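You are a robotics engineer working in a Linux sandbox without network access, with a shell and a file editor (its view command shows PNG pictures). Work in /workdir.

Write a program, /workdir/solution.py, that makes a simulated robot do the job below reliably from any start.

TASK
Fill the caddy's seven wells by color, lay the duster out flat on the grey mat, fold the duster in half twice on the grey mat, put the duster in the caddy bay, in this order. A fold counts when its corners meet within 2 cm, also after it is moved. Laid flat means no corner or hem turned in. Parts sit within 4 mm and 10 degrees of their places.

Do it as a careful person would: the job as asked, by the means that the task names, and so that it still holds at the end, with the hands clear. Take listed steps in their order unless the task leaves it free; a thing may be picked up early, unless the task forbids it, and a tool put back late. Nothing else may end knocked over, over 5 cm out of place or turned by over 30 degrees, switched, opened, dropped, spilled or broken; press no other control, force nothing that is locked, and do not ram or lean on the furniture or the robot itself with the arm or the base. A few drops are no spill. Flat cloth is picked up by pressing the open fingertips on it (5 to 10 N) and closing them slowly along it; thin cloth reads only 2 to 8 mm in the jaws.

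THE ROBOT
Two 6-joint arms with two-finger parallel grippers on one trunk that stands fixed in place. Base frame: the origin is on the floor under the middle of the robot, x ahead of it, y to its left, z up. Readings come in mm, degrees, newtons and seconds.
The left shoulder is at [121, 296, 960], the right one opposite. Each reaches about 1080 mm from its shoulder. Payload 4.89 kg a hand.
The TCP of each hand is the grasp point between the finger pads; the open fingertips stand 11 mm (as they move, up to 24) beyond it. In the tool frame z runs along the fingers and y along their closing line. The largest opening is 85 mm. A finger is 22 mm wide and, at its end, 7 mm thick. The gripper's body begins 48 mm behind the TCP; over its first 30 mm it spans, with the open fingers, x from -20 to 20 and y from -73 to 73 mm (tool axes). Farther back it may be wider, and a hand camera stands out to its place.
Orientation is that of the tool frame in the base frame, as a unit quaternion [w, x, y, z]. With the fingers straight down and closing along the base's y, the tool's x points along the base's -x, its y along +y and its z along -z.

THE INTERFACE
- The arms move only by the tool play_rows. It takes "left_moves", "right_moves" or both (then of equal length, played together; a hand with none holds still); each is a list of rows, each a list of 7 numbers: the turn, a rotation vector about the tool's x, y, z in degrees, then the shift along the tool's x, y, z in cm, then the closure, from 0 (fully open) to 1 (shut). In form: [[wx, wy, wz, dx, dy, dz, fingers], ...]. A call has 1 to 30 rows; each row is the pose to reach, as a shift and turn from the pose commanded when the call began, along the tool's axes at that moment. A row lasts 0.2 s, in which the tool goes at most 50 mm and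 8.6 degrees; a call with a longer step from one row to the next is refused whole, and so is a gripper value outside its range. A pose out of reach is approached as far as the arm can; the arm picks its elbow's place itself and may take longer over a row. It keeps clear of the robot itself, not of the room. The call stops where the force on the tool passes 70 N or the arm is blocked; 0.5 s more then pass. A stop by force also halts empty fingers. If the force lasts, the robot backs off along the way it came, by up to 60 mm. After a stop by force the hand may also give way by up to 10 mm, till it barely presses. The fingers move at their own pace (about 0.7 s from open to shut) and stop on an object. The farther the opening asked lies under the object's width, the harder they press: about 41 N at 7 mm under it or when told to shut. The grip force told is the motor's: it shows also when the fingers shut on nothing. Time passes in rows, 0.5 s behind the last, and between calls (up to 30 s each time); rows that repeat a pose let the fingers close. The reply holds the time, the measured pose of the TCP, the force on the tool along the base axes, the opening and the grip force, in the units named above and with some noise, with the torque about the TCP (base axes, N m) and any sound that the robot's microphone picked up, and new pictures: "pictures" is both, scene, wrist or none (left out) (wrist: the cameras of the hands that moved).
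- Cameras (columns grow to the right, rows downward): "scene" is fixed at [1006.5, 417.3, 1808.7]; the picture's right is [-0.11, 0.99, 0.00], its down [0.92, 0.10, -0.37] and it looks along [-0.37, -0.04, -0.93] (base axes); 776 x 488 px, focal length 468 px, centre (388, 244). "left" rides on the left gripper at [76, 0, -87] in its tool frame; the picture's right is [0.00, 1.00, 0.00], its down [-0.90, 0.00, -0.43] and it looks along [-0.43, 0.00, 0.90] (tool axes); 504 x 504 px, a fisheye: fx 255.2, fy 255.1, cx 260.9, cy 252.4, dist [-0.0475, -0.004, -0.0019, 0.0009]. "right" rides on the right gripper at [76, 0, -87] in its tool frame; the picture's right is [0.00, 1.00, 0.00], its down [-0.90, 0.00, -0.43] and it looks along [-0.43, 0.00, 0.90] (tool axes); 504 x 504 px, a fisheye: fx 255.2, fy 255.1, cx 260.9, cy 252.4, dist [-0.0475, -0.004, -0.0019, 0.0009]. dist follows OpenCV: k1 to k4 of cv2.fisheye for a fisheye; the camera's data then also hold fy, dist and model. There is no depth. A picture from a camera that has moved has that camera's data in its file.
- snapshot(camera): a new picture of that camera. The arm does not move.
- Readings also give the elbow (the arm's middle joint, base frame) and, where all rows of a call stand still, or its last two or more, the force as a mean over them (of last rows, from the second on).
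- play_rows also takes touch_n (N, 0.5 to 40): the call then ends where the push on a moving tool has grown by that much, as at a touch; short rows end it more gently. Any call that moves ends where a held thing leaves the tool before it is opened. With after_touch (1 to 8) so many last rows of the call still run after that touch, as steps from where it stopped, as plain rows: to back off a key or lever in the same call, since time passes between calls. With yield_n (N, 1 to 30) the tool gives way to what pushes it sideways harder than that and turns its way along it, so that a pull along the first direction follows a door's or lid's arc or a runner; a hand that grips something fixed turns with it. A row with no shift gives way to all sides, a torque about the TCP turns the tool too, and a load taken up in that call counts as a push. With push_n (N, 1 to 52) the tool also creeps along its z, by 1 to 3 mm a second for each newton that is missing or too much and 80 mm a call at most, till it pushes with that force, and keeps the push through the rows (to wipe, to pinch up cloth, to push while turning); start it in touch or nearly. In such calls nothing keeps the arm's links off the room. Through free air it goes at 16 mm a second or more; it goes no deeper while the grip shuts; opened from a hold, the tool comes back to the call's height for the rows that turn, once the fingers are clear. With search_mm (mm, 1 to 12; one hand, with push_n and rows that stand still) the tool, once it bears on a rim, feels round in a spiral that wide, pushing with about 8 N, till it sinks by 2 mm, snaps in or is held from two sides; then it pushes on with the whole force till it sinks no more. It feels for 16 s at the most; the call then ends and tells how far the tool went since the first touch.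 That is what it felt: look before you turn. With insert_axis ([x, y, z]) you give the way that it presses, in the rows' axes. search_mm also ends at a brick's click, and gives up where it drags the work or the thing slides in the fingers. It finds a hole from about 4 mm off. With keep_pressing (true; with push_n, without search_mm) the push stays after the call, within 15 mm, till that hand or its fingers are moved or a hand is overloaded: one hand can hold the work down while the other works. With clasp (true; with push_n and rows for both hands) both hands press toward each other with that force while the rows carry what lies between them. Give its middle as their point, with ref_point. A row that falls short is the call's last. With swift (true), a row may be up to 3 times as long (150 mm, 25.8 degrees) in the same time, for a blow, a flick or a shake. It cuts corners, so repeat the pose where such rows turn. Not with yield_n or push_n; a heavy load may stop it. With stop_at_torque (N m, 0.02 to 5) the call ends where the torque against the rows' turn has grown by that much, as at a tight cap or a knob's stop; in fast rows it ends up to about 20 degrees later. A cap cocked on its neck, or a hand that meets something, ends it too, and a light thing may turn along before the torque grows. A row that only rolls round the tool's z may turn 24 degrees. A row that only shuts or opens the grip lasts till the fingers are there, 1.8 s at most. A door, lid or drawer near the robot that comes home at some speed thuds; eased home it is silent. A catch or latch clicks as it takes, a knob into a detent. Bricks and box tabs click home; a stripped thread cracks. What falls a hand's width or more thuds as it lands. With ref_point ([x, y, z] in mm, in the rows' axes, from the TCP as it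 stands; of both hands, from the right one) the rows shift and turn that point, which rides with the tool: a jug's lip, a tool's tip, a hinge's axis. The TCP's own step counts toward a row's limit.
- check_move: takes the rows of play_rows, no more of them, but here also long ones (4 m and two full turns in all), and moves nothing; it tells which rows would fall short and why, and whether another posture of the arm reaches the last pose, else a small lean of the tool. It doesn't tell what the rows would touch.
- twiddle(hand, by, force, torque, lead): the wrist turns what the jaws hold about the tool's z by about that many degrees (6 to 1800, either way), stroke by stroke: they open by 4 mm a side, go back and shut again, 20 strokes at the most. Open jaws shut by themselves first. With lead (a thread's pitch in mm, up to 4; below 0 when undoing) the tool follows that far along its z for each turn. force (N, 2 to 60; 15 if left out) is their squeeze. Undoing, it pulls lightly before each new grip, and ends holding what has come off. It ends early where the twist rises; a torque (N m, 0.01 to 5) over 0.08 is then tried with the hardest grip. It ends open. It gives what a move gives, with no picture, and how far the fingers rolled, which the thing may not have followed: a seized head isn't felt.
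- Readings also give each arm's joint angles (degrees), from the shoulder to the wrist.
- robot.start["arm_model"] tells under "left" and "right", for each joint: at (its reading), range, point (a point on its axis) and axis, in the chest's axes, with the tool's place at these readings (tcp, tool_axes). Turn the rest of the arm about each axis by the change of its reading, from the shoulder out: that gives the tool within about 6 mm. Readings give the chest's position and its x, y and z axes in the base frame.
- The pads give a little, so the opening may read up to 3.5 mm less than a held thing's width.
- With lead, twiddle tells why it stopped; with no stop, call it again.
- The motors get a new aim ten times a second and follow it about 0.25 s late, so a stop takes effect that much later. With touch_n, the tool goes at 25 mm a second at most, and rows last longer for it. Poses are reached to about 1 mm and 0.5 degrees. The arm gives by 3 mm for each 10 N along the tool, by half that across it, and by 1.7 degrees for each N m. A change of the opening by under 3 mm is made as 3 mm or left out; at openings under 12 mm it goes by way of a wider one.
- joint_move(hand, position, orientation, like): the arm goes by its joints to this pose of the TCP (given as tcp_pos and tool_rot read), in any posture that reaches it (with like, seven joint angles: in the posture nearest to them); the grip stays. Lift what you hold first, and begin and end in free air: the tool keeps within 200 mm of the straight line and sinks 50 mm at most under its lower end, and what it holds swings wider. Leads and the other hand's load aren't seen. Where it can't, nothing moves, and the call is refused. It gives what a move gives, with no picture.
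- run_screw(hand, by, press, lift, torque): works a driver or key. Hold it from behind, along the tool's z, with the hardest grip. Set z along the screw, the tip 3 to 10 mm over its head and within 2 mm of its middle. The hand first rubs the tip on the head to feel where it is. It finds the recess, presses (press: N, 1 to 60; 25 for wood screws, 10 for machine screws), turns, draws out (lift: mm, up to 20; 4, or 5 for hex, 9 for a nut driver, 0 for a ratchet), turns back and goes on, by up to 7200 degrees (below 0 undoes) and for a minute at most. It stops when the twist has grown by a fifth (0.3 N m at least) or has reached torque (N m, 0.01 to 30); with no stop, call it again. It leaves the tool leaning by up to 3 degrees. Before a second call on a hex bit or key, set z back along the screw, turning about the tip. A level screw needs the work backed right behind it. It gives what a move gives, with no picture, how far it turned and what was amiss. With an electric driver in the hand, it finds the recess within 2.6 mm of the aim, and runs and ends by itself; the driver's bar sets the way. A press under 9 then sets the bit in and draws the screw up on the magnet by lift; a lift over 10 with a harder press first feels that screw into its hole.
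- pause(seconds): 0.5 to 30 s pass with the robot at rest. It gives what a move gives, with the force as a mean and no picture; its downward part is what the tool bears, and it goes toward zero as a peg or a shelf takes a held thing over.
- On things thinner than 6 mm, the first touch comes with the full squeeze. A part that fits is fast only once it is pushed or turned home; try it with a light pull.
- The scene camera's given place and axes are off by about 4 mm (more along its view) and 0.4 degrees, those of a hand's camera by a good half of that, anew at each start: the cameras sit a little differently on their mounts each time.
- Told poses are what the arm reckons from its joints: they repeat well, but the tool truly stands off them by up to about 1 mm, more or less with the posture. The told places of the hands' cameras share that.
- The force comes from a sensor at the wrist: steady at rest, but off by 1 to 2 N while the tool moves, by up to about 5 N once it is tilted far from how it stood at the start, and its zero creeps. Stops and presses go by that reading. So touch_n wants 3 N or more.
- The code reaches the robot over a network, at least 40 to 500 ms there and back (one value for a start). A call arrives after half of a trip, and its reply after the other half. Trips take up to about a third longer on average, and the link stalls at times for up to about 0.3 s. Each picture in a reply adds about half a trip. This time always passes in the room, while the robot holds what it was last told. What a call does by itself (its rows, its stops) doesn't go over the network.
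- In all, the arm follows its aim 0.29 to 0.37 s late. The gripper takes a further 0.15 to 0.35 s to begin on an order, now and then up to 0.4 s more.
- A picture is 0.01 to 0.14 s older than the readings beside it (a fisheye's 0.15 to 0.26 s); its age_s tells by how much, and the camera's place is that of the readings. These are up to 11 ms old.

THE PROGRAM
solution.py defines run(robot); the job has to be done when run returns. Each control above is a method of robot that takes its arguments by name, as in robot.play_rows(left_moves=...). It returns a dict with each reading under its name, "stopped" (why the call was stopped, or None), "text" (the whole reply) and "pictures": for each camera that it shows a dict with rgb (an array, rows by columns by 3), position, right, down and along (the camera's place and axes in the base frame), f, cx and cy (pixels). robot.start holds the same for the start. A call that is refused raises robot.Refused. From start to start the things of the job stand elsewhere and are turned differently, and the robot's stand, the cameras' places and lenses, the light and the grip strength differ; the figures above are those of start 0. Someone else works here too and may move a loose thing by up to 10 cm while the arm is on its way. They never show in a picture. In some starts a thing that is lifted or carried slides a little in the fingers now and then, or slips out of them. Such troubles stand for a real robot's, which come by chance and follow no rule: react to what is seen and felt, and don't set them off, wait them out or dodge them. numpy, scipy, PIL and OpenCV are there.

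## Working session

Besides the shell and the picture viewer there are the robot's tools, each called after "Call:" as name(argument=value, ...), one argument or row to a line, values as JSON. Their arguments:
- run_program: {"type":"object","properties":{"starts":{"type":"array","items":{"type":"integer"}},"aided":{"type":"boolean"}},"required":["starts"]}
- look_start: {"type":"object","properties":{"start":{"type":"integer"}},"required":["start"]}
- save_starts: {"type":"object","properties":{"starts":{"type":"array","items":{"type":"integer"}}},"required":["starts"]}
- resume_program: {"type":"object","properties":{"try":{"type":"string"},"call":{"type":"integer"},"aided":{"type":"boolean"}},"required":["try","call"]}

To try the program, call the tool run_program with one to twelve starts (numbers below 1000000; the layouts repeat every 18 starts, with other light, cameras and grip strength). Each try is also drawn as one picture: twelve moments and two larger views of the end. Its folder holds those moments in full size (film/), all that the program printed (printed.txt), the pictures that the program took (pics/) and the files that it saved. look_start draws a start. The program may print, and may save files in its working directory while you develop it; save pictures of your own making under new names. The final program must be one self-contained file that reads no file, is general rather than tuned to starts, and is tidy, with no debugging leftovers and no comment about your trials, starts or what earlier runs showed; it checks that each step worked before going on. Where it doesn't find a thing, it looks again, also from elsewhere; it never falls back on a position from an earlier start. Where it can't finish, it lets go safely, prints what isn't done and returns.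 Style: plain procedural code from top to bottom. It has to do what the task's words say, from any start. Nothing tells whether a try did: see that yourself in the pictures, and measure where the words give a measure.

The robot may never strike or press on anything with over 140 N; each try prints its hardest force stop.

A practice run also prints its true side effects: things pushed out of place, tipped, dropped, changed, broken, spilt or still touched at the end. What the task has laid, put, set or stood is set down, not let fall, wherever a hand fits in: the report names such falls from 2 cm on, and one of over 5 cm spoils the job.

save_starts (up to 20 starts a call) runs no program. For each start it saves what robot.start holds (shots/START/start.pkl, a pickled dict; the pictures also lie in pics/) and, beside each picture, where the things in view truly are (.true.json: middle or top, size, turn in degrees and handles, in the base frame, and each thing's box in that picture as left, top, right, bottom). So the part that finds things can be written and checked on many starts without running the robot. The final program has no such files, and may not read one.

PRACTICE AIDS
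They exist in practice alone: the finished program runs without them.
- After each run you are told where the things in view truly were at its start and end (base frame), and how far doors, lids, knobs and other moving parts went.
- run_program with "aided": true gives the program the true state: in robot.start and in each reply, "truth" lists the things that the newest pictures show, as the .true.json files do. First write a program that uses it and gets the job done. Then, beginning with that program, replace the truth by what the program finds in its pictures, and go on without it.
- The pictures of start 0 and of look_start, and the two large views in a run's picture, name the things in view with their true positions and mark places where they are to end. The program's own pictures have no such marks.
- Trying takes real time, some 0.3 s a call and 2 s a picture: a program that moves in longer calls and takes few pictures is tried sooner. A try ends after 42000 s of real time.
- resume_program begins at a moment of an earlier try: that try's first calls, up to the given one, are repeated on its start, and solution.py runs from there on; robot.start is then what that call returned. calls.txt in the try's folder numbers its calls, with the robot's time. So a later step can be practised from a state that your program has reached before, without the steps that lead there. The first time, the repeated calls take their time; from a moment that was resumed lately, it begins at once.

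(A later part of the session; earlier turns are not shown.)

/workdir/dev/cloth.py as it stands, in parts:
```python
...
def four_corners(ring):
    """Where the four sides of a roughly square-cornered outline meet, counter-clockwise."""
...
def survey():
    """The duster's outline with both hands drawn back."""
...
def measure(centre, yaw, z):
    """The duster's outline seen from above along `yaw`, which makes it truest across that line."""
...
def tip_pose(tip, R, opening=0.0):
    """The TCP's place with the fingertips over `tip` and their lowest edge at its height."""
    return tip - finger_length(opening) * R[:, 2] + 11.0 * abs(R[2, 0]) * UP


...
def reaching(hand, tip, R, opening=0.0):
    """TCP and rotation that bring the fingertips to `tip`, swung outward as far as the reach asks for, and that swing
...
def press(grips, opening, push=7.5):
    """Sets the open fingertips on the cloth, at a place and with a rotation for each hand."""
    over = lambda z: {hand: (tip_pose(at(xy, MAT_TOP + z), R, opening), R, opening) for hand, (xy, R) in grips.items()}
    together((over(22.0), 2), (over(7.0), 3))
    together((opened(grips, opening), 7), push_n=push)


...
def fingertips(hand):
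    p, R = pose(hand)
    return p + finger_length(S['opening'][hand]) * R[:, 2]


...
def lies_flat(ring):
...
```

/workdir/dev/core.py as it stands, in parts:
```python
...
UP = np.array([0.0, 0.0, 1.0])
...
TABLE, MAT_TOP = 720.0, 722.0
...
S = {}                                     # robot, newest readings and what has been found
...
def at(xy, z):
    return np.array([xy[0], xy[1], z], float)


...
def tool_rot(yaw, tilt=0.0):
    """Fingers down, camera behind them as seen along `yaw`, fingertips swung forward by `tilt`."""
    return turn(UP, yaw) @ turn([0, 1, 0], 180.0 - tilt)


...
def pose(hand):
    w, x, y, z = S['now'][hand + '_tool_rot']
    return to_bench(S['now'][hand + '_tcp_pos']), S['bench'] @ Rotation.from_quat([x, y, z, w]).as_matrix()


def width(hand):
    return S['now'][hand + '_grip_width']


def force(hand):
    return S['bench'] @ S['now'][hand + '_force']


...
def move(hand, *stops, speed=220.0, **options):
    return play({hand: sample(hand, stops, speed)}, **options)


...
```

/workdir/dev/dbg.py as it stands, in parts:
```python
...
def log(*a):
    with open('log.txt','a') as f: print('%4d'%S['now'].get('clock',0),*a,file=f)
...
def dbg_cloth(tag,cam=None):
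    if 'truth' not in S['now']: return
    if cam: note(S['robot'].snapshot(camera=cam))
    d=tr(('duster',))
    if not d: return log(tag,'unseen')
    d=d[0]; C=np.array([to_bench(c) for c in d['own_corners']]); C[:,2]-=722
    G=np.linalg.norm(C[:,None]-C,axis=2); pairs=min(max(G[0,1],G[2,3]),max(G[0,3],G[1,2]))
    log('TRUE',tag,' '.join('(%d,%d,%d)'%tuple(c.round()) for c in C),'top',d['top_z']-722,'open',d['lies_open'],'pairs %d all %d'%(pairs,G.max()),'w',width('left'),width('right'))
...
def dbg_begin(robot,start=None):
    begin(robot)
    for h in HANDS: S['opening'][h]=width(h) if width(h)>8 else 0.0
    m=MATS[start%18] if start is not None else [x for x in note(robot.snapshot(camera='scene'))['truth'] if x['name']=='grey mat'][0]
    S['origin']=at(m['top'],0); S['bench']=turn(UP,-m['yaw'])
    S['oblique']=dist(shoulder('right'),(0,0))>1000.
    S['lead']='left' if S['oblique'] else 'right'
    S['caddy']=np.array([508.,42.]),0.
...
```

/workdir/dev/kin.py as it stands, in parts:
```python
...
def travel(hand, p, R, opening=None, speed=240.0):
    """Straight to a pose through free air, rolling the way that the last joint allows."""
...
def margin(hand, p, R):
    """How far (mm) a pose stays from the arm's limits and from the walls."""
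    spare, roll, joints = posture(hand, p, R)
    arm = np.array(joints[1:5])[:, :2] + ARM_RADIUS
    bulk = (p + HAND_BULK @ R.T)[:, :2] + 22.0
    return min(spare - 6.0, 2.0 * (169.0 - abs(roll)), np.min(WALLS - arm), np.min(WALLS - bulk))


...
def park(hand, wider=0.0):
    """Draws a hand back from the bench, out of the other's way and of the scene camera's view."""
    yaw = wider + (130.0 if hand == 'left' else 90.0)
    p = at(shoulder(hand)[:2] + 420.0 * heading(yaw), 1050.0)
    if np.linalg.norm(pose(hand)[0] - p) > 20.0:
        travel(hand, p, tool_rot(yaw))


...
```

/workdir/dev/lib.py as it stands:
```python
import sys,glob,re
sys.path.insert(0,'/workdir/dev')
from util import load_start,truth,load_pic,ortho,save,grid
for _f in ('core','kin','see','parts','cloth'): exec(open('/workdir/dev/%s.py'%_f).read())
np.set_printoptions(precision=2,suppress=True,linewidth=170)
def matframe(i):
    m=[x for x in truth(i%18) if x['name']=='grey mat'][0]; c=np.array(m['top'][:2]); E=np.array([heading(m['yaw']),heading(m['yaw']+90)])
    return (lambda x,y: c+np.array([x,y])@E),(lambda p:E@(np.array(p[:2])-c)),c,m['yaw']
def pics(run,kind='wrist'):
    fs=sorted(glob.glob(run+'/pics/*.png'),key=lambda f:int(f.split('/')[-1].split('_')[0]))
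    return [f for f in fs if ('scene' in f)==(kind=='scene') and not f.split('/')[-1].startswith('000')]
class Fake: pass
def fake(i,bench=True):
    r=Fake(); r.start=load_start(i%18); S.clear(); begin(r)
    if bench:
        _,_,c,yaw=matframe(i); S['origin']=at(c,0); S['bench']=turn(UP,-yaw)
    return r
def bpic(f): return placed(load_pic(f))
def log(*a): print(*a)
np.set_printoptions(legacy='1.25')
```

```bash
cd /workdir/dev; cat kin.py see.py main.py dbg.py
```

```text
def read_arms(start):
    """Link lengths of both arms, from the arm model."""
    arms = {}
    for hand, model in start['arm_model'].items():
        pts = np.array(model['point']) + start['chest position']
        n = np.array(model['axis'][1])
        flat = lambda v: np.linalg.norm(v - (v @ n) * n)
        along = np.array(model['axis'][5])
        tool_z = np.array(model['axis'][6])
        wrist = pts[5] + ((pts[6] - pts[5]) @ along) * along
        arms[hand] = dict(base=pts[0], side=(wrist - pts[0]) @ n, upper=flat(pts[3] - pts[1]), fore=flat(pts[4] - pts[3]),
                          neck=flat(wrist - pts[4]), hand=abs((np.array(model['tcp']) + start['chest position'] - wrist) @ tool_z))
    return arms


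def posture(hand, p, R):
    """Spare reach (mm), roll of the last joint (degrees) and the arm's joints as points, elbow up."""
    arm = S['arms'][hand]
    base = to_bench(arm['base'])
    wrist = p - arm['hand'] * R[:, 2]
    d = wrist - base
    phi = np.arctan2(d[1], d[0]) - np.arcsin(np.clip(arm['side'] / np.hypot(d[0], d[1]), -1, 1))
    out, n = np.array([np.cos(phi), np.sin(phi), 0.0]), np.array([-np.sin(phi), np.cos(phi), 0.0])
    u = unit(np.cross(R[:, 2], n))
    e = wrist - arm['neck'] * u - base
    r, h = e @ out, e[2]
    span = np.hypot(r, h)
    a, b = arm['upper'], arm['fore']
    rise = np.arctan2(h, r) + np.arccos(np.clip((a * a + span * span - b * b) / (2 * a * span), -1, 1))
    elbow = base + a * (np.cos(rise) * out + np.sin(rise) * UP)
    roll = np.degrees(np.arctan2(R[:, 1] @ -u, R[:, 0] @ -u))
    return a + b - span, roll, [base, elbow, base + r * out + h * UP, wrist - arm['neck'] * u, wrist, p]


def travel(hand, p, R, opening=None, speed=240.0):
    """Straight to a pose through free air, rolling the way that the last joint allows."""
    p0, R0 = pose(hand)
    r0, r1 = posture(hand, p0, R0)[1], posture(hand, p, R)[1]
    n = int(abs(r1 - r0) // 24) + 1
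    stops = []
    for t in np.arange(1, n) / n:
        q, z = p0 + t * (p - p0), unit(R0[:, 2] + t * (R[:, 2] - R0[:, 2]))
        y = unit(np.cross(z, [1.0, 0.0, 0.0]))
        Q = np.column_stack([np.cross(y, z), y, z])
        stops.append((q, Q @ turn(UP, posture(hand, q, Q)[1] - r0 - t * (r1 - r0)), opening))
    return move(hand, *stops, (p, R, opening), speed=speed)


def margin(hand, p, R):
    """How far (mm) a pose stays from the arm's limits and from the walls."""
    spare, roll, joints = posture(hand, p, R)
    arm = np.array(joints[1:5])[:, :2] + ARM_RADIUS
    bulk = (p + HAND_BULK @ R.T)[:, :2] + 22.0
    return min(spare - 6.0, 2.0 * (169.0 - abs(roll)), np.min(WALLS - arm), np.min(WALLS - bulk))


def shoulder(hand):
    return to_bench(S['arms'][hand]['base'])


def park(hand, wider=0.0):
    """Draws a hand back from the bench, out of the other's way and of the scene camera's view."""
    yaw = wider + (130.0 if hand == 'left' else 90.0)
    p = at(shoulder(hand)[:2] + 420.0 * heading(yaw), 1050.0)
    if np.linalg.norm(pose(hand)[0] - p) > 20.0:
        travel(hand, p, tool_rot(yaw))


def look(hand):
    move(hand, (None, None, None, 1))
    return snap(hand)


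def look_from(hand, spot, height, opening=None):
    """A picture of the hand's camera from about this place, the camera above the fingers."""
    ahead = bearing(spot[:2] - shoulder(hand)[:2])
    side = 1.0 if posture(hand, *pose(hand))[1] > -90.0 else -1.0
    options = []
    for short in (0.0, 60.0, 120.0, 200.0):
        for tilt in (12.0, 24.0):
            for yaw in ahead + np.arange(-90.0, 91.0, 10.0):
                R = reach_rot(yaw, tilt)
                p = at(spot[:2] - (0.25 * (height - TABLE) + short) * heading(yaw), height) - R @ LENS
                roll = posture(hand, p, R)[1]
                if margin(hand, p, R) > 0:
                    options.append((short + tilt + abs(yaw - ahead) / 3 + 40 * (roll * side < 0), p, R))
    if not options:
        raise Trouble('a place on the bench is out of sight')
    travel(hand, *min(options, key=lambda o: o[0])[1:], opening)
    return look(hand)


def project(pic, points):
    """Pixels of points given in the base frame."""
    d = np.asarray(points, float) - pic['position']
    x, y, z = d @ pic['right'], d @ pic['down'], d @ pic['along']
    if pic.get('model') == 'fisheye':
        r = np.hypot(x, y) + 1e-9
        t = np.arctan2(r, z)
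        k = np.polyval([*pic['dist'][::-1], 1.0], t * t) * t / r
        k = np.where(t < 1.08, k, 1e3)
    else:
        k = 1.0 / np.maximum(z, 1e-3)
    return np.stack([pic['cx'] + pic['f'] * k * x, pic['cy'] + pic.get('fy', pic['f']) * k * y], -1)


def colours(pic, xy, z):
    """What the picture shows at a grid of places at height z; NaN out of view."""
    uv = project(pic, np.dstack([xy, np.broadcast_to(z, xy.shape[:2])])).astype(np.float32)
    return cv2.remap(pic['rgb'].astype(np.float32), uv[..., 0], uv[..., 1], cv2.INTER_LINEAR, borderValue=(np.nan,) * 3)


def tone(rgb):
    return np.log(rgb + 25.0)


def fit_ring(pic, centre, z, radius, slack=3.0):
    """Centre, radius and edge share of the round edge nearest to a guess."""
    centre = np.array(centre[:2], float)
    rays = heading(np.arange(0, 360, 5.0)).T
    for reach in (slack, 1.5):
        radii = radius + np.arange(-reach - 0.5, reach + 0.6, 0.125)
        patch = np.nan_to_num(np.sqrt(colours(pic, centre + rays[:, None] * radii[None, :, None], z)))
        edge = np.linalg.norm(patch[:, 8:] - patch[:, :-8], axis=2)
        edge = cv2.GaussianBlur(edge, (7, 1), 1.5)
        found, strength = radii[4:-4][edge.argmax(1)], edge.max(1)
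        A = np.column_stack([rays, np.ones(len(rays))])
        trust = np.minimum(strength / 1.0, 1.0)
        fit = np.array([0.0, 0.0, np.median(found)])
        for scale in (reach, 1.0, 0.5, 0.3, 0.3, 0.3):
            w = trust / (1 + ((A @ fit - found) / scale) ** 2) + 1e-6
            fit = np.linalg.lstsq(A * w[:, None], found * w, rcond=None)[0]
        centre, radius = centre + fit[:2], fit[2]
    return centre, radius, float(np.mean((abs(A @ fit - found) < 0.6) & (strength > 0.25)))


def plan_grid(centre, half, step, yaw=0.0):
    """Places of a top view's pixels: columns along the frame's x, rows along its y."""
    xs, ys = (np.arange(-round(h / step), round(h / step) + 1) * step for h in half)
    return np.asarray(centre[:2], float) + np.dstack(np.meshgrid(xs, ys)) @ axes(yaw)


def contrast(image, blur):
    """Light and dark against the surroundings, from -1 to 1; 0 out of view."""
    grey = tone(image.mean(2))
    seen = np.isfinite(grey).astype(np.float32)
    grey = np.nan_to_num(grey)
    around = cv2.GaussianBlur(grey, (0, 0), blur) / (cv2.GaussianBlur(seen, (0, 0), blur) + 1e-6)
    return (np.tanh((grey - around) / 0.15) * seen).astype(np.float32)


def best_match(field, grid, pattern, yaws):
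    """Score, place and turn at which a pattern fits a top view best."""
    side = int(np.hypot(*pattern.shape)) // 2
    middle = (np.array(pattern.shape[::-1]) - 1) / 2
    best = (-1.0, None, None)
    for yaw in yaws:
        A = axes(yaw).T
        turned = cv2.warpAffine(pattern, np.column_stack([A, side - A @ middle]), (2 * side + 1, 2 * side + 1))
        score = cv2.filter2D(field, -1, turned, borderType=cv2.BORDER_CONSTANT) / np.sum(pattern ** 2)
        spot = np.unravel_index(score.argmax(), score.shape)
        best = max(best, (float(score[spot]), grid[spot], float(yaw)), key=lambda b: b[0])
    return best


def mat_edges(pic, centre, yaw, slack):
    """Points on the mat's outline near a guess of it, with the outward direction there."""
    along = np.linspace(-0.9, 0.9, 30)
    sides = np.array([[1.0, 0.0], [0.0, 1.0], [-1.0, 0.0], [0.0, -1.0]])
    spots = np.concatenate([(side + along[:, None] * side[::-1]) * MAT_HALF for side in sides]) @ axes(yaw) + centre
    outward = np.repeat(sides, len(along), axis=0)
    steps = np.arange(-slack - 3, slack + 3.1, 0.5)
    strip = colours(pic, spots[:, None] + (outward @ axes(yaw))[:, None] * steps[None, :, None], MAT_TOP).mean(2)
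    rise = cv2.GaussianBlur(np.nan_to_num(strip[:, 12:] - strip[:, :-12]), (9, 1), 2.0)
    good = (rise.max(1) > 25) & np.isfinite(strip).all(1)
    return (spots + outward @ axes(yaw) * steps[6:-6][rise.argmax(1)][:, None])[good], outward[good]


def fit_mat(pic, centre, yaw):
    """The mat's middle and turn from its outline, and the share of the outline that fits."""
    for slack in (14.0, 6.0):
        points, outward = mat_edges(pic, centre, yaw, slack)
        if len(points) < 20:
            return centre, yaw, 0.0
        miss = lambda v: np.sum((points - v[:2]) @ axes(v[2]).T * outward, 1) - abs(outward) @ MAT_HALF * v[3]
        fit = least_squares(miss, [*centre, yaw, 1.0], loss='cauchy', f_scale=1.5).x
        centre, yaw = fit[:2], fit[2]
    return centre, yaw, np.sum(abs(miss(fit)) < 2.5) / 120


def find_mat(pic):
    grid = plan_grid((750.0, 150.0), (600.0, 800.0), 6.0)
    drawn = np.where((abs(plan_grid((0, 0), MAT_HALF + 36, 6.0)) < MAT_HALF).all(2), 60.0, 160.0)
    _, centre, yaw = best_match(contrast(colours(pic, grid, MAT_TOP), 3.0), grid, contrast(drawn[..., None], 3.0), np.arange(0, 180, 3))
    return fit_mat(pic, centre, yaw if heading(yaw + 90.0) @ centre > 0 else yaw - 180.0)


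def without_hand(pic):
    """A hand camera's picture with the rows that show the fingers blanked."""
    rgb = pic['rgb'].astype(np.float32)
    rgb[int(pic['cy']) + 14:] = np.nan
    return {**pic, 'rgb': rgb}


def true_up(hand, pic):
    """Corrects the hand camera's sideways place by the seam between the shut fingers."""
    p, R = pose(hand)
    across, along = np.meshgrid(np.arange(-12.0, 12.0, 0.1), np.arange(-2.0, 16.0))
    points = p + np.dstack([np.full_like(across, 11.0), across, along]) @ R.T
    profile = ndimage.gaussian_filter1d(tone(colours(pic, points[..., :2], points[..., 2])).mean((0, 2)), 3.0)
    dip = np.minimum(profile[:-50], profile[50:]) - profile[25:-25]
    if dip.max() > 0.12:
        S['lens_shift'][hand][0] -= across[0, 25 + dip.argmax()]
    log('true_up', hand, dip.max().round(2), S['lens_shift']) #DBG


def colour_gap(a, b, shade=0.4):
    """Difference of two tones, in which light and shade count by this share only."""
    d = a - b
    return np.linalg.norm(d - (1.0 - shade) * d.mean(-1, keepdims=True), axis=-1)


# ---------------------------------------------------------------- the job

def find_bench():
    """Sets the bench's frame on the mat, finds the caddy roughly and chooses the hands."""
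    centre, yaw, _ = find_mat(placed(S['robot'].start['pictures']['scene']))
    S.update(origin=at(centre, 0.0), bench=turn(UP, -yaw))
    S['caddy'] = find_caddy(placed(S['robot'].start['pictures']['scene']), (0.0, 50.0), (750.0, 330.0))[1:]
    S['oblique'] = dist(shoulder('right'), (0.0, 0.0)) > 1000.0
    S['lead'] = 'left' if S['oblique'] else 'right'


def put_duster_away(hand):
    for _ in range(V.get('rounds', 2)):
        fold_once(lay_flat())
        ring = survey()
        if not (lies_folded(ring, SIDE, 14.0) and on_mat(ring)):
            continue
        fold_again(ring)
        ring = survey()
        if not (lies_folded(ring, SIDE / 2, 14.0) and on_mat(ring)):
            continue
        sight_caddy(hand)
        park(hand)
        stow(ring)
        ring = survey()
        return
    raise Trouble('the duster is not folded')


def run(robot):
    begin(robot)
    try:
        find_bench()
        hand = min(HANDS, key=lambda h: dist(shoulder(h), S['caddy'][0]))
        park('left' if hand == 'right' else 'right')
        fill_wells(hand)
        log('WELLS'); dbg_parts() #DBG
        put_duster_away(hand)
    except Trouble as trouble:
        print('Not done:', trouble)
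        log('TROUBLE', trouble) #DBG
    log('END', time.time() - T0) #DBG


import time
T0=time.time()
def log(*a):
    with open('log.txt','a') as f: print('%4d'%S['now'].get('clock',0),*a,file=f)
def tr(name):
    return [x for x in S['now'].get('truth') or [] if x['name'] in name]
def dbg_part(xy,R):
    T=[to_bench(x['centre'])[:2] for x in tr(('paint pot','wax stick'))]
    if T:
        d=xy-min(T,key=lambda t:dist(t,xy)); log('  seen-true along,left',(axes(bearing(R[:,2]))@d).round(1))
def dbg_parts():
    if 'truth' not in S['now']: return
    S['now'].update(truth=S['robot'].snapshot(camera='scene').get('truth'))
    log('  parts',[(int(x['size'][0]),to_bench(x['centre']).round().astype(int).tolist(),x['tilt']) for x in tr(('paint pot','wax stick'))])
DROP=set()
def dbg_drop(hand,k):
    if k not in DROP: return False
    DROP.discard(k); p,R=pose(hand)
    move(hand,(p,turn(at(heading(bearing(R[:,2])+30+S['now']['clock']*37%120),0),-34 if k<3 else -20)@R)); move(hand,(None,None,width(hand)+8,1),(None,None,None,4)); move(hand,(p,R,0.0)); return True
np.set_printoptions(precision=2,suppress=True,linewidth=170,legacy='1.25')
def dbg_cloth(tag,cam=None):
    if 'truth' not in S['now']: return
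    if cam: note(S['robot'].snapshot(camera=cam))
    d=tr(('duster',))
    if not d: return log(tag,'unseen')
    d=d[0]; C=np.array([to_bench(c) for c in d['own_corners']]); C[:,2]-=722
    G=np.linalg.norm(C[:,None]-C,axis=2); pairs=min(max(G[0,1],G[2,3]),max(G[0,3],G[1,2]))
    log('TRUE',tag,' '.join('(%d,%d,%d)'%tuple(c.round()) for c in C),'top',d['top_z']-722,'open',d['lies_open'],'pairs %d all %d'%(pairs,G.max()),'w',width('left'),width('right'))
MATS=[{'top': [582.0, 547.0, 722.0], 'yaw': -45.0}, {'top': [798.0, 25.0, 722.0], 'yaw': -90.0}, {'top': [582.0, 547.0, 722.0], 'yaw': -45.0}, {'top': [798.0, 25.0, 722.0], 'yaw': -90.0}, {'top': [582.0, 547.0, 722.0], 'yaw': -45.0}, {'top': [582.0, 547.0, 722.0], 'yaw': -45.0}, {'top': [798.0, -25.0, 722.0], 'yaw': -90.0}, {'top': [798.0, -25.0, 722.0], 'yaw': -90.0}, {'top': [582.0, 547.0, 722.0], 'yaw': -45.0}, {'top': [798.0, -125.0, 722.0], 'yaw': -90.0}, {'top': [798.0, 25.0, 722.0], 'yaw': -90.0}, {'top': [582.0, 547.0, 722.0], 'yaw': -45.0}, {'top': [798.0, -25.0, 722.0], 'yaw': -90.0}, {'top': [582.0, 547.0, 722.0], 'yaw': -45.0}, {'top': [798.0, -25.0, 722.0], 'yaw': -90.0}, {'top': [798.0, -25.0, 722.0], 'yaw': -90.0}, {'top': [798.0, 25.0, 722.0], 'yaw': -90.0}, {'top': [582.0, 547.0, 722.0], 'yaw': -45.0}]
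def dbg_begin(robot,start=None):
    begin(robot)
    for h in HANDS: S['opening'][h]=width(h) if width(h)>8 else 0.0
    m=MATS[start%18] if start is not None else [x for x in note(robot.snapshot(camera='scene'))['truth'] if x['name']=='grey mat'][0]
    S['origin']=at(m['top'],0); S['bench']=turn(UP,-m['yaw'])
    S['oblique']=dist(shoulder('right'),(0,0))>1000.
    S['lead']='left' if S['oblique'] else 'right'
    S['caddy']=np.array([508.,42.]),0.
V={}
def dbg_diff(tag,cam):
    note(S['robot'].snapshot(camera=cam)); d=tr(('duster',))
    if not d: return log(tag,'unseen')
    C=np.array([to_bench(c) for c in d[0]['own_corners']])
    log(tag,'span01 %d span32 %d'%(dist(C[0],C[1]),dist(C[3],C[2])),(C[3]-C[0]).round(),(C[2]-C[1]).round(),'w',width('left'),width('right'))
```

```bash
cd /workdir/dev; cat wv.py; cat sv.py; ls ../runs/099_start9/pics | head -40; python3 wv.py 4 420 099:9:1-999
```

```text
# wv.py cols size RUN:start:n,n,n ... : raw pictures
import sys,glob,cv2,numpy as np
cols,size=int(sys.argv[1]),int(sys.argv[2]); ims=[]
for a in sys.argv[3:]:
    r,s,ns=a.split(':')
    ns=range(*map(int,ns.split('-'))) if '-' in ns else map(int,ns.split(','))
    for n in ns:
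        for f in glob.glob('/workdir/runs/%03d_start%s/pics/%03d_*.png'%(int(r),s,n)):
            im=cv2.imread(f)
            if 'scene' in f and len(a.split('-'))>1: continue
            im=cv2.resize(im[:,144:632] if 'scene' in f else im[20:420,55:455],(size,size),interpolation=cv2.INTER_AREA)
            cv2.putText(im,s+':'+f.split('/')[-1][:-4],(2,14),0,0.5,(0,0,255),1); ims.append(im)
while len(ims)%cols: ims.append(ims[0]*0)
cv2.imwrite('/workdir/my/a.png',np.vstack([np.hstack(ims[i:i+cols]) for i in range(0,len(ims),cols)])); print(len(ims))
# sv.py cols size RUN:start:first:last ... : ortho views of scene pictures
import sys,os
from lib import *
cols,size=int(sys.argv[1]),int(sys.argv[2]); ims=[]
for a in sys.argv[3:]:
    a=[int(v) for v in a.split(':')]+[0,9999]; run='/workdir/runs/%03d_start%d'%(a[0],a[1]); fake(a[1])
    last=None
    for f in pics(run,'scene'):
        n=int(f.split('/')[-1].split('_')[0])
        if not max(a[2],4)<=n<=(a[3] if len(a)>4 and a[3] else 9999): continue
        g=plan_grid((10,-25),(245,245),490/size)[::-1]
        im=np.nan_to_num(colours(bpic(f),g,724.)).astype(np.uint8)[:size,:size].copy()
        if last is not None and np.abs(cv2.blur(im,(9,9)).astype(int)-last).max()<14: continue
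        last=cv2.blur(im,(9,9)).astype(int)
        cv2.putText(im,'%d:%d'%(a[1],n),(2,14),0,0.5,(255,0,0),1); ims.append(im)
while len(ims)%cols: ims.append(ims[0]*0)
cv2.imwrite('/workdir/my/a.png',np.vstack([np.hstack(ims[i:i+cols]) for i in range(0,len(ims),cols)])[...,::-1]); print(len(ims))
085_scene.json
085_scene.png
086_scene.json
086_scene.png
090_left.json
090_left.png
096_left.json
096_left.png
098_left.json
098_left.png
101_left.json
101_left.png
104_left.json
104_left.png
106_left.json
106_left.png
108_left.json
108_left.png
113_left.json
113_left.png
115_left.json
115_left.png
12
```

View /workdir/my/a.png

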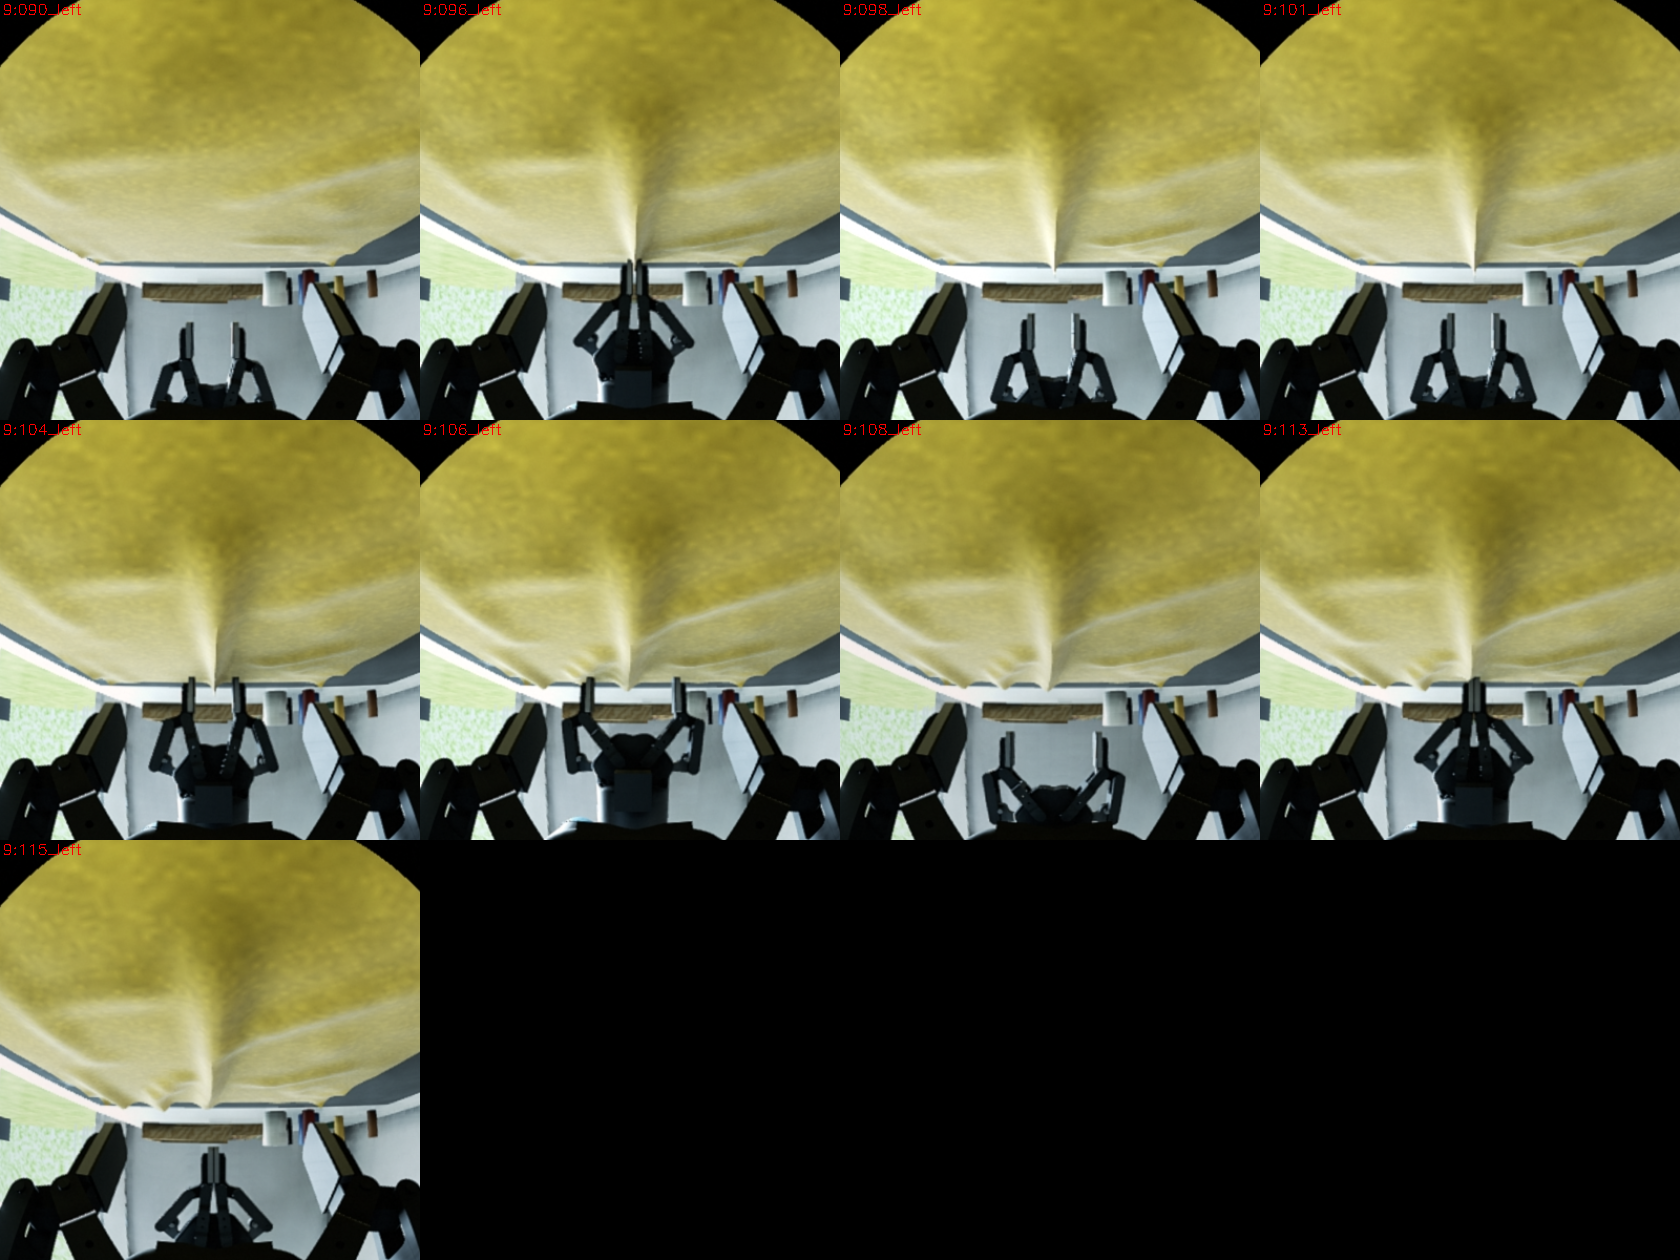

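```bash
cd /workdir/dev; cat e8.py; cat mk.sh lc.sh; for s in 57 63 59; do echo == $s; cat ../runs/097_start$s/log.txt | cut -c1-200; tail -2 ../runs/097_start$s/calls.txt | cut -c1-200; done
```

```text
import os,re
def bar_ways(grips, route):
    ways = {}
    for hand, sign in zip(HANDS, (-0.5, 0.5)):
        xy, closing, askew = grips[hand]
        ways[hand] = [(at(xy, MAT_TOP), closing)]
        ways[hand] += [(at(middle + sign * length * heading(yaw), MAT_TOP + z), yaw + askew) for middle, z, yaw, length in route]
    return ways

def plan_lay(ring, a, b):
    yaw, centre = (-80.0, np.array([14.0, -20.0])) if S['oblique'] else (0.0, np.array([0.0, -30.0]))
    ahead = heading(yaw - 90.0 if S['oblique'] else yaw + 90.0)
    L=V['leaf']; m=L-20.
    end = centre + (SIDE / 2 - V['fwd']-40-m) * ahead
    ends = [(ring[a[1]], a[3], heading(bearing(a[3]) - 90.0)), (ring[b[1]], b[2], heading(bearing(b[2]) + 90.0))]
    ends.sort(key=lambda e: e[0] @ heading(yaw))
    grips={hand:(corner+L*side+16*inward,bearing(side),90.0*np.sign(wrap(bearing(side)-bearing(ends[1][0]-ends[0][0])))) for hand,(corner,side,inward) in zip(HANDS,ends)}
    route = swung(grips, 300.0-m, end - 215.0 * ahead, yaw)
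    route += [(end - back * ahead, z, route[-1][2], 262.) for back, z in ((215.0, 300.0-m), (190.0, 250.-m), (20.0, 85.0), (-m-8, m+13), (-0.4*m, 0.65*m), (0.0, 8.0),(-V['pre'],7.))]
    return plan_ways(bar_ways(grips, route)), {hand: (e[0], unit(e[1] + e[2])) for hand, e in zip(HANDS, ends)}, ahead

def pinch_corners(tracks, corners):
    grips = {}
    for hand, (corner, inward) in corners.items():
        xy, R = tracks[hand][0][0][:2], reaching(hand, *tracks[hand][0])[1]
        travel(hand, tip_pose(at(xy, MAT_TOP + 70.0), R), R, 85.0)
        ring = duster_outline(look(hand))
        near = [] if ring is None else ring[dist(ring, corner) < 28.0]
        if len(near) < 20:
            return False
        seen = near[np.argmin(near @ inward)]
        grips[hand] = xy + seen - corner, R
    press(grips, V['W'] if len(grips)>1 else 45.)
    return gather(list(grips))

def lay_by_hem(ring, corners):
    pairs = sorted(((hem_flaw(ring, a, b), a, b) for a, b in itertools.permutations(corners, 2)), key=lambda pair: pair[0])
    for flaw, a, b in pairs:
        tracks, held, ahead = plan_lay(ring, a, b) if flaw < 13.0 else (None, None, None)
        log('pair',round(flaw,1),ring[a[1]].round(),ring[b[1]].round(),bool(tracks))
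        if tracks:
            if pinch_corners(tracks, held) and follow(tracks, 1, 6):
                together(({hand: reaching(hand, *track[6])[:2] for hand, track in tracks.items()}, 8), touch_n=7.0)
                log('  taut', dist(fingertips('left'), fingertips('right')).round(), force('left'), force('right'), width('left'), width('right'))
                if follow(tracks, 7,10) and snap('left') and follow(tracks,10,12,speed=70.) and snap('left') and follow(tracks,12,speed=70.):
                    snap('left')
                    together((opened(HANDS,0.),6),push_n=5.)
                    middle = (fingertips('left') + fingertips('right'))[:2] / 2
                    W=V['W']+10
                    out={h:ahead for h in HANDS}
                    together(({h:(pose(h)[0]+at(out[h]*W/2,0),None,W) for h in HANDS},10),({},2),push_n=5.)
                    log('  spread',force('left'),force('right'),S['now']['stopped'])
                    if V['fwd']>V['pre']: together((shifted(HANDS,at(ahead*(V['fwd']-V['pre']),0)),8),push_n=5.)
                    together((shifted(HANDS,10*UP),3))
                    snap('left')
                    rise_clear(HANDS)
                    for hand in HANDS: park(hand, 35.0 * (S['oblique'] and hand == 'left'))
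                    return True
            let_go(HANDS, 45.0)
            return True
    return False

def run(robot):
    dbg_begin(robot)
    m=re.search(r'start(\d+)',os.getcwd()); n=int(m.group(1)) if m else int(time.time()*1000)
    k=n//18%3
    V.update([dict(leaf=57.,W=40.,fwd=60.,pre=60.),dict(leaf=45.,W=40.,fwd=42.,pre=42.),dict(leaf=57.,W=40.,fwd=60.,pre=1.)][k])
    log('WELLS variant',k,os.getcwd())
    lays=0
    for attempt in range(5):
        ring=survey()
        if lies_flat(ring) or lays==2: break
        corners=likely_corners(ring)
        if share(ring) < 0.42 or not lay_by_hem(ring, corners): drag_by_corner(ring, corners)
        else: lays+=1
    log('END',time.time()-T0)
cd /workdir/dev; cat core.py kin.py see.py parts.py cloth.py "$@" > ../solution.py; python3 -m py_compile ../solution.py
# lc.sh RUN start [drop]: cloth part of a log
sed -n '/WELLS/,$p' /workdir/runs/$1_start$2/log.txt | sed 's/array//g; s/out of reach, approached as far as the arm can//; s/  */ /g; s/\. / /g; s/\.\]/]/g; s/ pairs [0-9]* all [0-9]* w .*//' | grep -v "parts \[\|${3:-zzzz}" | cut -c1-150
== 57
   0 WELLS variant 0 /workdir/runs/097_start57
   5 TRUE survey (233,-160,-1) (281,-241,-1) (334,-25,-1) (205,-71,0) top 48.0 open 0.32 pairs 136 all 222 w 85.1 85.1
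   5 drag [203.52 -70.3 ] -73.08826902948981
  24   gathered [(8.0, 3.4)] 
  40 TRUE survey (2,-233,-1) (213,-109,0) (59,133,1) (-124,-10,1) top 38.0 open 0.77 pairs 244 all 370 w 85.1 45.2
  40 pair 2.2 [ 207. -108.] [ 54. 132.] True
  64   gathered [(6.4, 3.4), (7.7, 2.7)] 
  74   taut 261.0 [0.9 0.3 0.1] [ 0.1 -0.  -0.4] 1.5 2.3
  85   spread [ 0.6 -2.1  3.8] [-1.5 -2.8  5.1] None
  98 TRUE survey (152,-182,1) (143,105,1) (-146,79,9) (-142,-187,2) top 24.0 open 0.91 pairs 287 all 408 w 50.2 50.2
  98 flat? 0.887 [274. 281. 273. 293.] [1.5 5.  5.  8.5] 9.4
  98 pair 1.9 [-144. -184.] [ 148. -179.] True
 131   gathered [(7.5, 2.7), (8.4, 2.3)] 
 140   taut 261.0 [ 0.8 -0.8  0.2] [-0.1  0.  -0.5] 1.9 2.3
 151   spread [-0.3 -3.2  4.7] [-0.2 -1.8  3.4] None
 164 TRUE survey (145,55,1) (138,-176,1) (-160,-166,7) (-146,66,2) top 8.0 open 0.89 pairs 232 all 376 w 50.2 50.2
 164 END 460.15854048728943
66 164.9 s play_rows
67 165.1 s snapshot
== 63
   0 WELLS variant 0 /workdir/runs/097_start63
   5 TRUE survey (224,-152,-1) (302,-200,-2) (323,24,-1) (220,3,0) top 56.0 open 0.34 pairs 105 all 224 w 85.2 85.2
   5 drag [220.92  -4.75] -93.2849838064943
  25   gathered [(8.7, 3.6)] 
  40 TRUE survey (41,-180,1) (186,-72,1) (38,33,1) (-131,-9,1) top 46.0 open 0.54 pairs 180 all 323 w 85.2 44.8
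  40 pair 3.3 [  39. -181.] [182. -74.] True
  64   gathered [(5.9, 4.0), (7.4, 3.2)] 
  73   taut 261.0 [1.6 0.1 0.5] [-1.4  0.  -0.4] 2.0 2.4
  83   spread [-0.5 -0.6  5. ] [ 0.1 -2.1  4.5] None
  97 TRUE survey (-141,58,21) (151,50,9) (146,-181,12) (-141,-182,1) top 21.0 open 0.9 pairs 240 all 373 w 50.0 50.0
  97 pair 2.9 [-141. -185.] [ 139. -183.] True
 126   gathered [(6.2, 2.0), (7.2, 2.0)] 
 133   taut 261.0 [3.8 0.5 0.7] [-3.6  0.   0. ] 2.0 2.0
 143   spread [0.3 0.5 3.1] [-0.6 -2.3  5.3] None
 156 TRUE survey (-148,-170,1) (147,-178,1) (147,59,9) (-146,64,2) top 9.0 open 0.9 pairs 237 all 380 w 50.4 50.0
 156 flat? 0.881 [265. 298. 263. 294.] [4.4 6.2 0.1 3.3] 3.7
 156 END 468.5260167121887
66 156.9 s play_rows
67 157.0 s snapshot
== 59
   0 WELLS variant 0 /workdir/runs/097_start59
   6 TRUE survey (243,-175,-1) (308,-240,-1) (315,-14,-1) (206,-49,0) top 57.0 open 0.36 pairs 114 all 225 w 85.1 85.1
   6 drag [211.39 -48.17] -70.24275110038954
  23   gathered [(6.7, 2.0)] 
  39 TRUE survey (8,-228,-1) (219,-150,0) (121,124,1) (-133,7,1) top 28.0 open 0.82 pairs 279 all 385 w 44.8 85.1
  39 pair 2.2 [  12. -222.] [ 219. -146.] False
  39 pair 2.2 [ 219. -146.] [124. 124.] True
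  66   gathered [(6.9, 2.9), (6.9, 1.6)] 
  77   taut 262.0 [-0.42 -0.42 -0.6 ] [-0.28 -0.14  0.3 ] 2.0 1.6
  87   spread [ 1.06 -1.34  6.4 ] [ 1.98 -0.57  3.6 ] None
 105 TRUE survey (173,-144,4) (-37,-173,2) (-107,105,3) (122,142,13) top 15.0 open 0.85 pairs 232 all 374 w 50.0 50.4
 105 pair 2.2 [ 173. -140.] [125. 145.] True
 127   gathered [(7.2, 2.0), (7.6, 2.0)] 
 136   taut 262.0 [ 0.14 -0.    0.4 ] [-0.57 -0.14 -0.2 ] 2.0 2.0
 146   spread [ 0.28 -1.13  6.9 ] [ 1.98 -0.14  3.1 ] None
 164 TRUE survey (-62,-185,11) (172,-148,1) (124,141,1) (-108,103,3) top 11.0 open 0.9 pairs 237 all 376 w 50.4 50.4
 164 flat? 0.882 [264. 299. 269. 289.] [0.6 8.3 5.8 0.2] 5.9
 164 END 423.61857295036316
70 164.5 s play_rows
71 164.7 s snapshot
```

```bash
cd /workdir/dev; cat > e10.py <<'EOF'

def iron(hand, anchor, outward, R, push=6.0):
    R = reaching(hand, at(anchor + 42.0 * outward, MAT_TOP), R)[1]
    stop = lambda w, z: (tip_pose(at(anchor + w / 2 * outward, z), R, w), R, w)
    travel(hand, *stop(14.0, MAT_TOP + 60.0))
    press({hand: (anchor + 7.0 * outward, R)}, 14.0, push)
    z = (fingertips(hand) - 11.0 * abs(R[2, 0]) * UP)[2]
    f0=force(hand)
    move(hand, *[(*stop(w, z), 1) for w in np.linspace(18.0, 85.0, 17)], (None, None, None, 3), push_n=push)
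    log('  ironed',f0,force(hand),width(hand),round(z-MAT_TOP,1),round(fingertips(hand)[2]-MAT_TOP,1),S['now']['stopped'])
    dbg_cloth('iron','left' if hand=='right' else 'right')
    move(hand, (pose(hand)[0] + 8.0 * UP, None, None, 2), (pose(hand)[0] + 55.0 * UP,))
    dbg_cloth('up','left' if hand=='right' else 'right')

def run(robot):
    dbg_begin(robot,57)
    ring=survey()
    q=four_corners(ring); log(q.round().tolist())
    Q=tool_rot(0.,50.)
    travel('left', tip_pose(at((-110,85),MAT_TOP+50),Q),Q,85.)
    dbg_cloth('before','left')
    far=ring[:,1].max()-3
    up=np.array([0.,1.])
    R=tool_rot(0.) if margin('right',at((100,80),800),tool_rot(0.))>0 else tool_rot(180.)
    iron('right',np.array([125.,far-42]),up,R)
    iron('right',np.array([20.,far-42]),up,R)
    park('left'); park('right'); ring=survey()
    travel('left', tip_pose(at((-260,85),MAT_TOP+70),Q),Q,85.)
    iron('right',np.array([-125.,far-42]),up,R)
    ring=survey(); lies_flat(ring)
    measure(np.array([0.,-30]),90.,MAT_TOP+2)
EOF
sh mk.sh dbg.py e10.py
```

```text
(no output)
```

Call:
resume_program(
  try="097_start57",
  call=67,
  aided=true,
)

```text
start 57: the program ran to its end; ended at 255 s after 35 calls; force stops 0; side effects: none; picture: runs/100_start57/film.png
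truly, at the start (base frame, mm): paint pot middle [931.0, -249.0, 746.0], turned -151.0 degrees; paint pot middle [926.0, -325.0, 746.0], turned 73.0 degrees; paint pot middle [1018.0, -252.0, 746.0], turned 13.0 degrees; wax stick middle [869.0, -263.0, 745.0], turned -116.0 degrees; wax stick middle [827.0, -264.0, 745.0], turned -18.0 degrees; wax stick middle [1026.0, -364.0, 745.0], turned 45.0 degrees; wax stick middle [830.0, -346.0, 745.0], turned -105.0 degrees; duster middle [654.0, -272.0, 735.0], its own corners [[638.0, -208.0, 721.0], [557.0, -256.0, 721.0], [773.0, -309.0, 721.0], [727.0, -180.0, 722.0]], 32% lying open; grey mat top [798.0, 25.0, 722.0], turned -90.0 degrees; caddy bay top [686.0, -483.0, 726.0], turned -90.0 degrees; touch-up caddy middle [748.0, -483.0, 738.0], turned -90.0 degrees
truly, at the end (base frame, mm): paint pot middle [931.0, -249.0, 746.0], turned -151.0 degrees; paint pot middle [926.0, -325.0, 746.0], turned 73.0 degrees; paint pot middle [1018.0, -252.0, 746.0], turned 13.0 degrees; wax stick middle [869.0, -263.0, 745.0], turned -116.0 degrees; wax stick middle [827.0, -264.0, 745.0], turned -18.0 degrees; wax stick middle [1026.0, -364.0, 745.0], turned 45.0 degrees; wax stick middle [830.0, -346.0, 745.0], turned -105.0 degrees; duster middle [767.0, 30.0, 723.0], its own corners [[857.0, -117.0, 724.0], [622.0, -113.0, 723.0], [632.0, 185.0, 729.0], [865.0, 171.0, 724.0]], 89% lying open; grey mat top [798.0, 25.0, 722.0], turned -90.0 degrees; caddy bay top [686.0, -483.0, 726.0], turned -90.0 degrees; touch-up caddy middle [748.0, -483.0, 738.0], turned -90.0 degrees
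```

```bash
cd /workdir/dev; cat ../runs/100_start57/log.txt | cut -c1-170; python3 wv.py 4 420 100:57:68-999
```

```text
 165 TRUE survey (145,55,1) (138,-176,1) (-160,-166,7) (-146,66,2) top 8.0 open 0.89 pairs 232 all 376 w 50.2 50.2
 165 [[135.0, -178.0], [139.0, 87.0], [-152.0, 97.0], [-158.0, -168.0]]
 171 TRUE before (145,55,1) (138,-176,1) (-160,-166,7) (-146,66,2) top 8.0 open 0.89 pairs 232 all 376 w 85.1 50.2
 185   ironed [-0.7 -1.3  5.3] [ 0.4 -4.4  6.4] 85.5 2.3 0.5 None
 185 TRUE iron (145,57,1) (138,-176,1) (-160,-166,7) (-146,67,2) top 8.0 open 0.89 pairs 233 all 377 w 85.1 85.5
 187 TRUE up (145,57,1) (138,-176,1) (-160,-166,7) (-146,67,2) top 8.0 open 0.89 pairs 233 all 377 w 85.1 85.1
 198   ironed [ 1.9 -1.3  5.8] [ 2.1 -3.8  7. ] 85.5 2.1 3.1 None
 198 TRUE iron (143,59,2) (138,-176,1) (-160,-166,7) (-146,67,2) top 7.0 open 0.89 pairs 235 all 377 w 85.1 85.5
 200 TRUE up (142,59,2) (138,-176,1) (-160,-166,7) (-146,67,2) top 7.0 open 0.89 pairs 235 all 376 w 85.1 84.7
 212 TRUE survey (142,59,2) (138,-176,1) (-160,-166,7) (-146,67,2) top 7.0 open 0.89 pairs 235 all 376 w 85.1 84.7
 222 SHORT  ['ch, approached as far as the arm can: row 17 (row 17: joint 3 at its end (1 is at the shoulder); short by 28.0 mm and 4.0 degrees)']
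 223 SHORT  ['each, approached as far as the arm can: row 1 (row 1: joint 3 at its end (1 is at the shoulder); short by 27.0 mm and 3.0 degrees)']
 227   ironed [0.3 0.2 0.4] [ 0.2  0.1 -0.2] 17.1 63.5 76.1 None
 227 TRUE iron (142,59,2) (138,-176,1) (-160,-166,7) (-146,67,2) top 7.0 open 0.89 pairs 235 all 376 w 85.1 17.1
 230 SHORT  ['each, approached as far as the arm can: row 3 (row 3: joint 3 at its end (1 is at the shoulder); short by 12.0 mm and 0.0 degrees)']
 230 TRUE up (142,59,2) (138,-176,1) (-160,-166,7) (-146,67,2) top 7.0 open 0.89 pairs 235 all 376 w 85.1 85.1
 240 TRUE survey (142,59,2) (138,-176,1) (-160,-166,7) (-146,67,2) top 7.0 open 0.89 pairs 235 all 376 w 85.1 85.1
8
```

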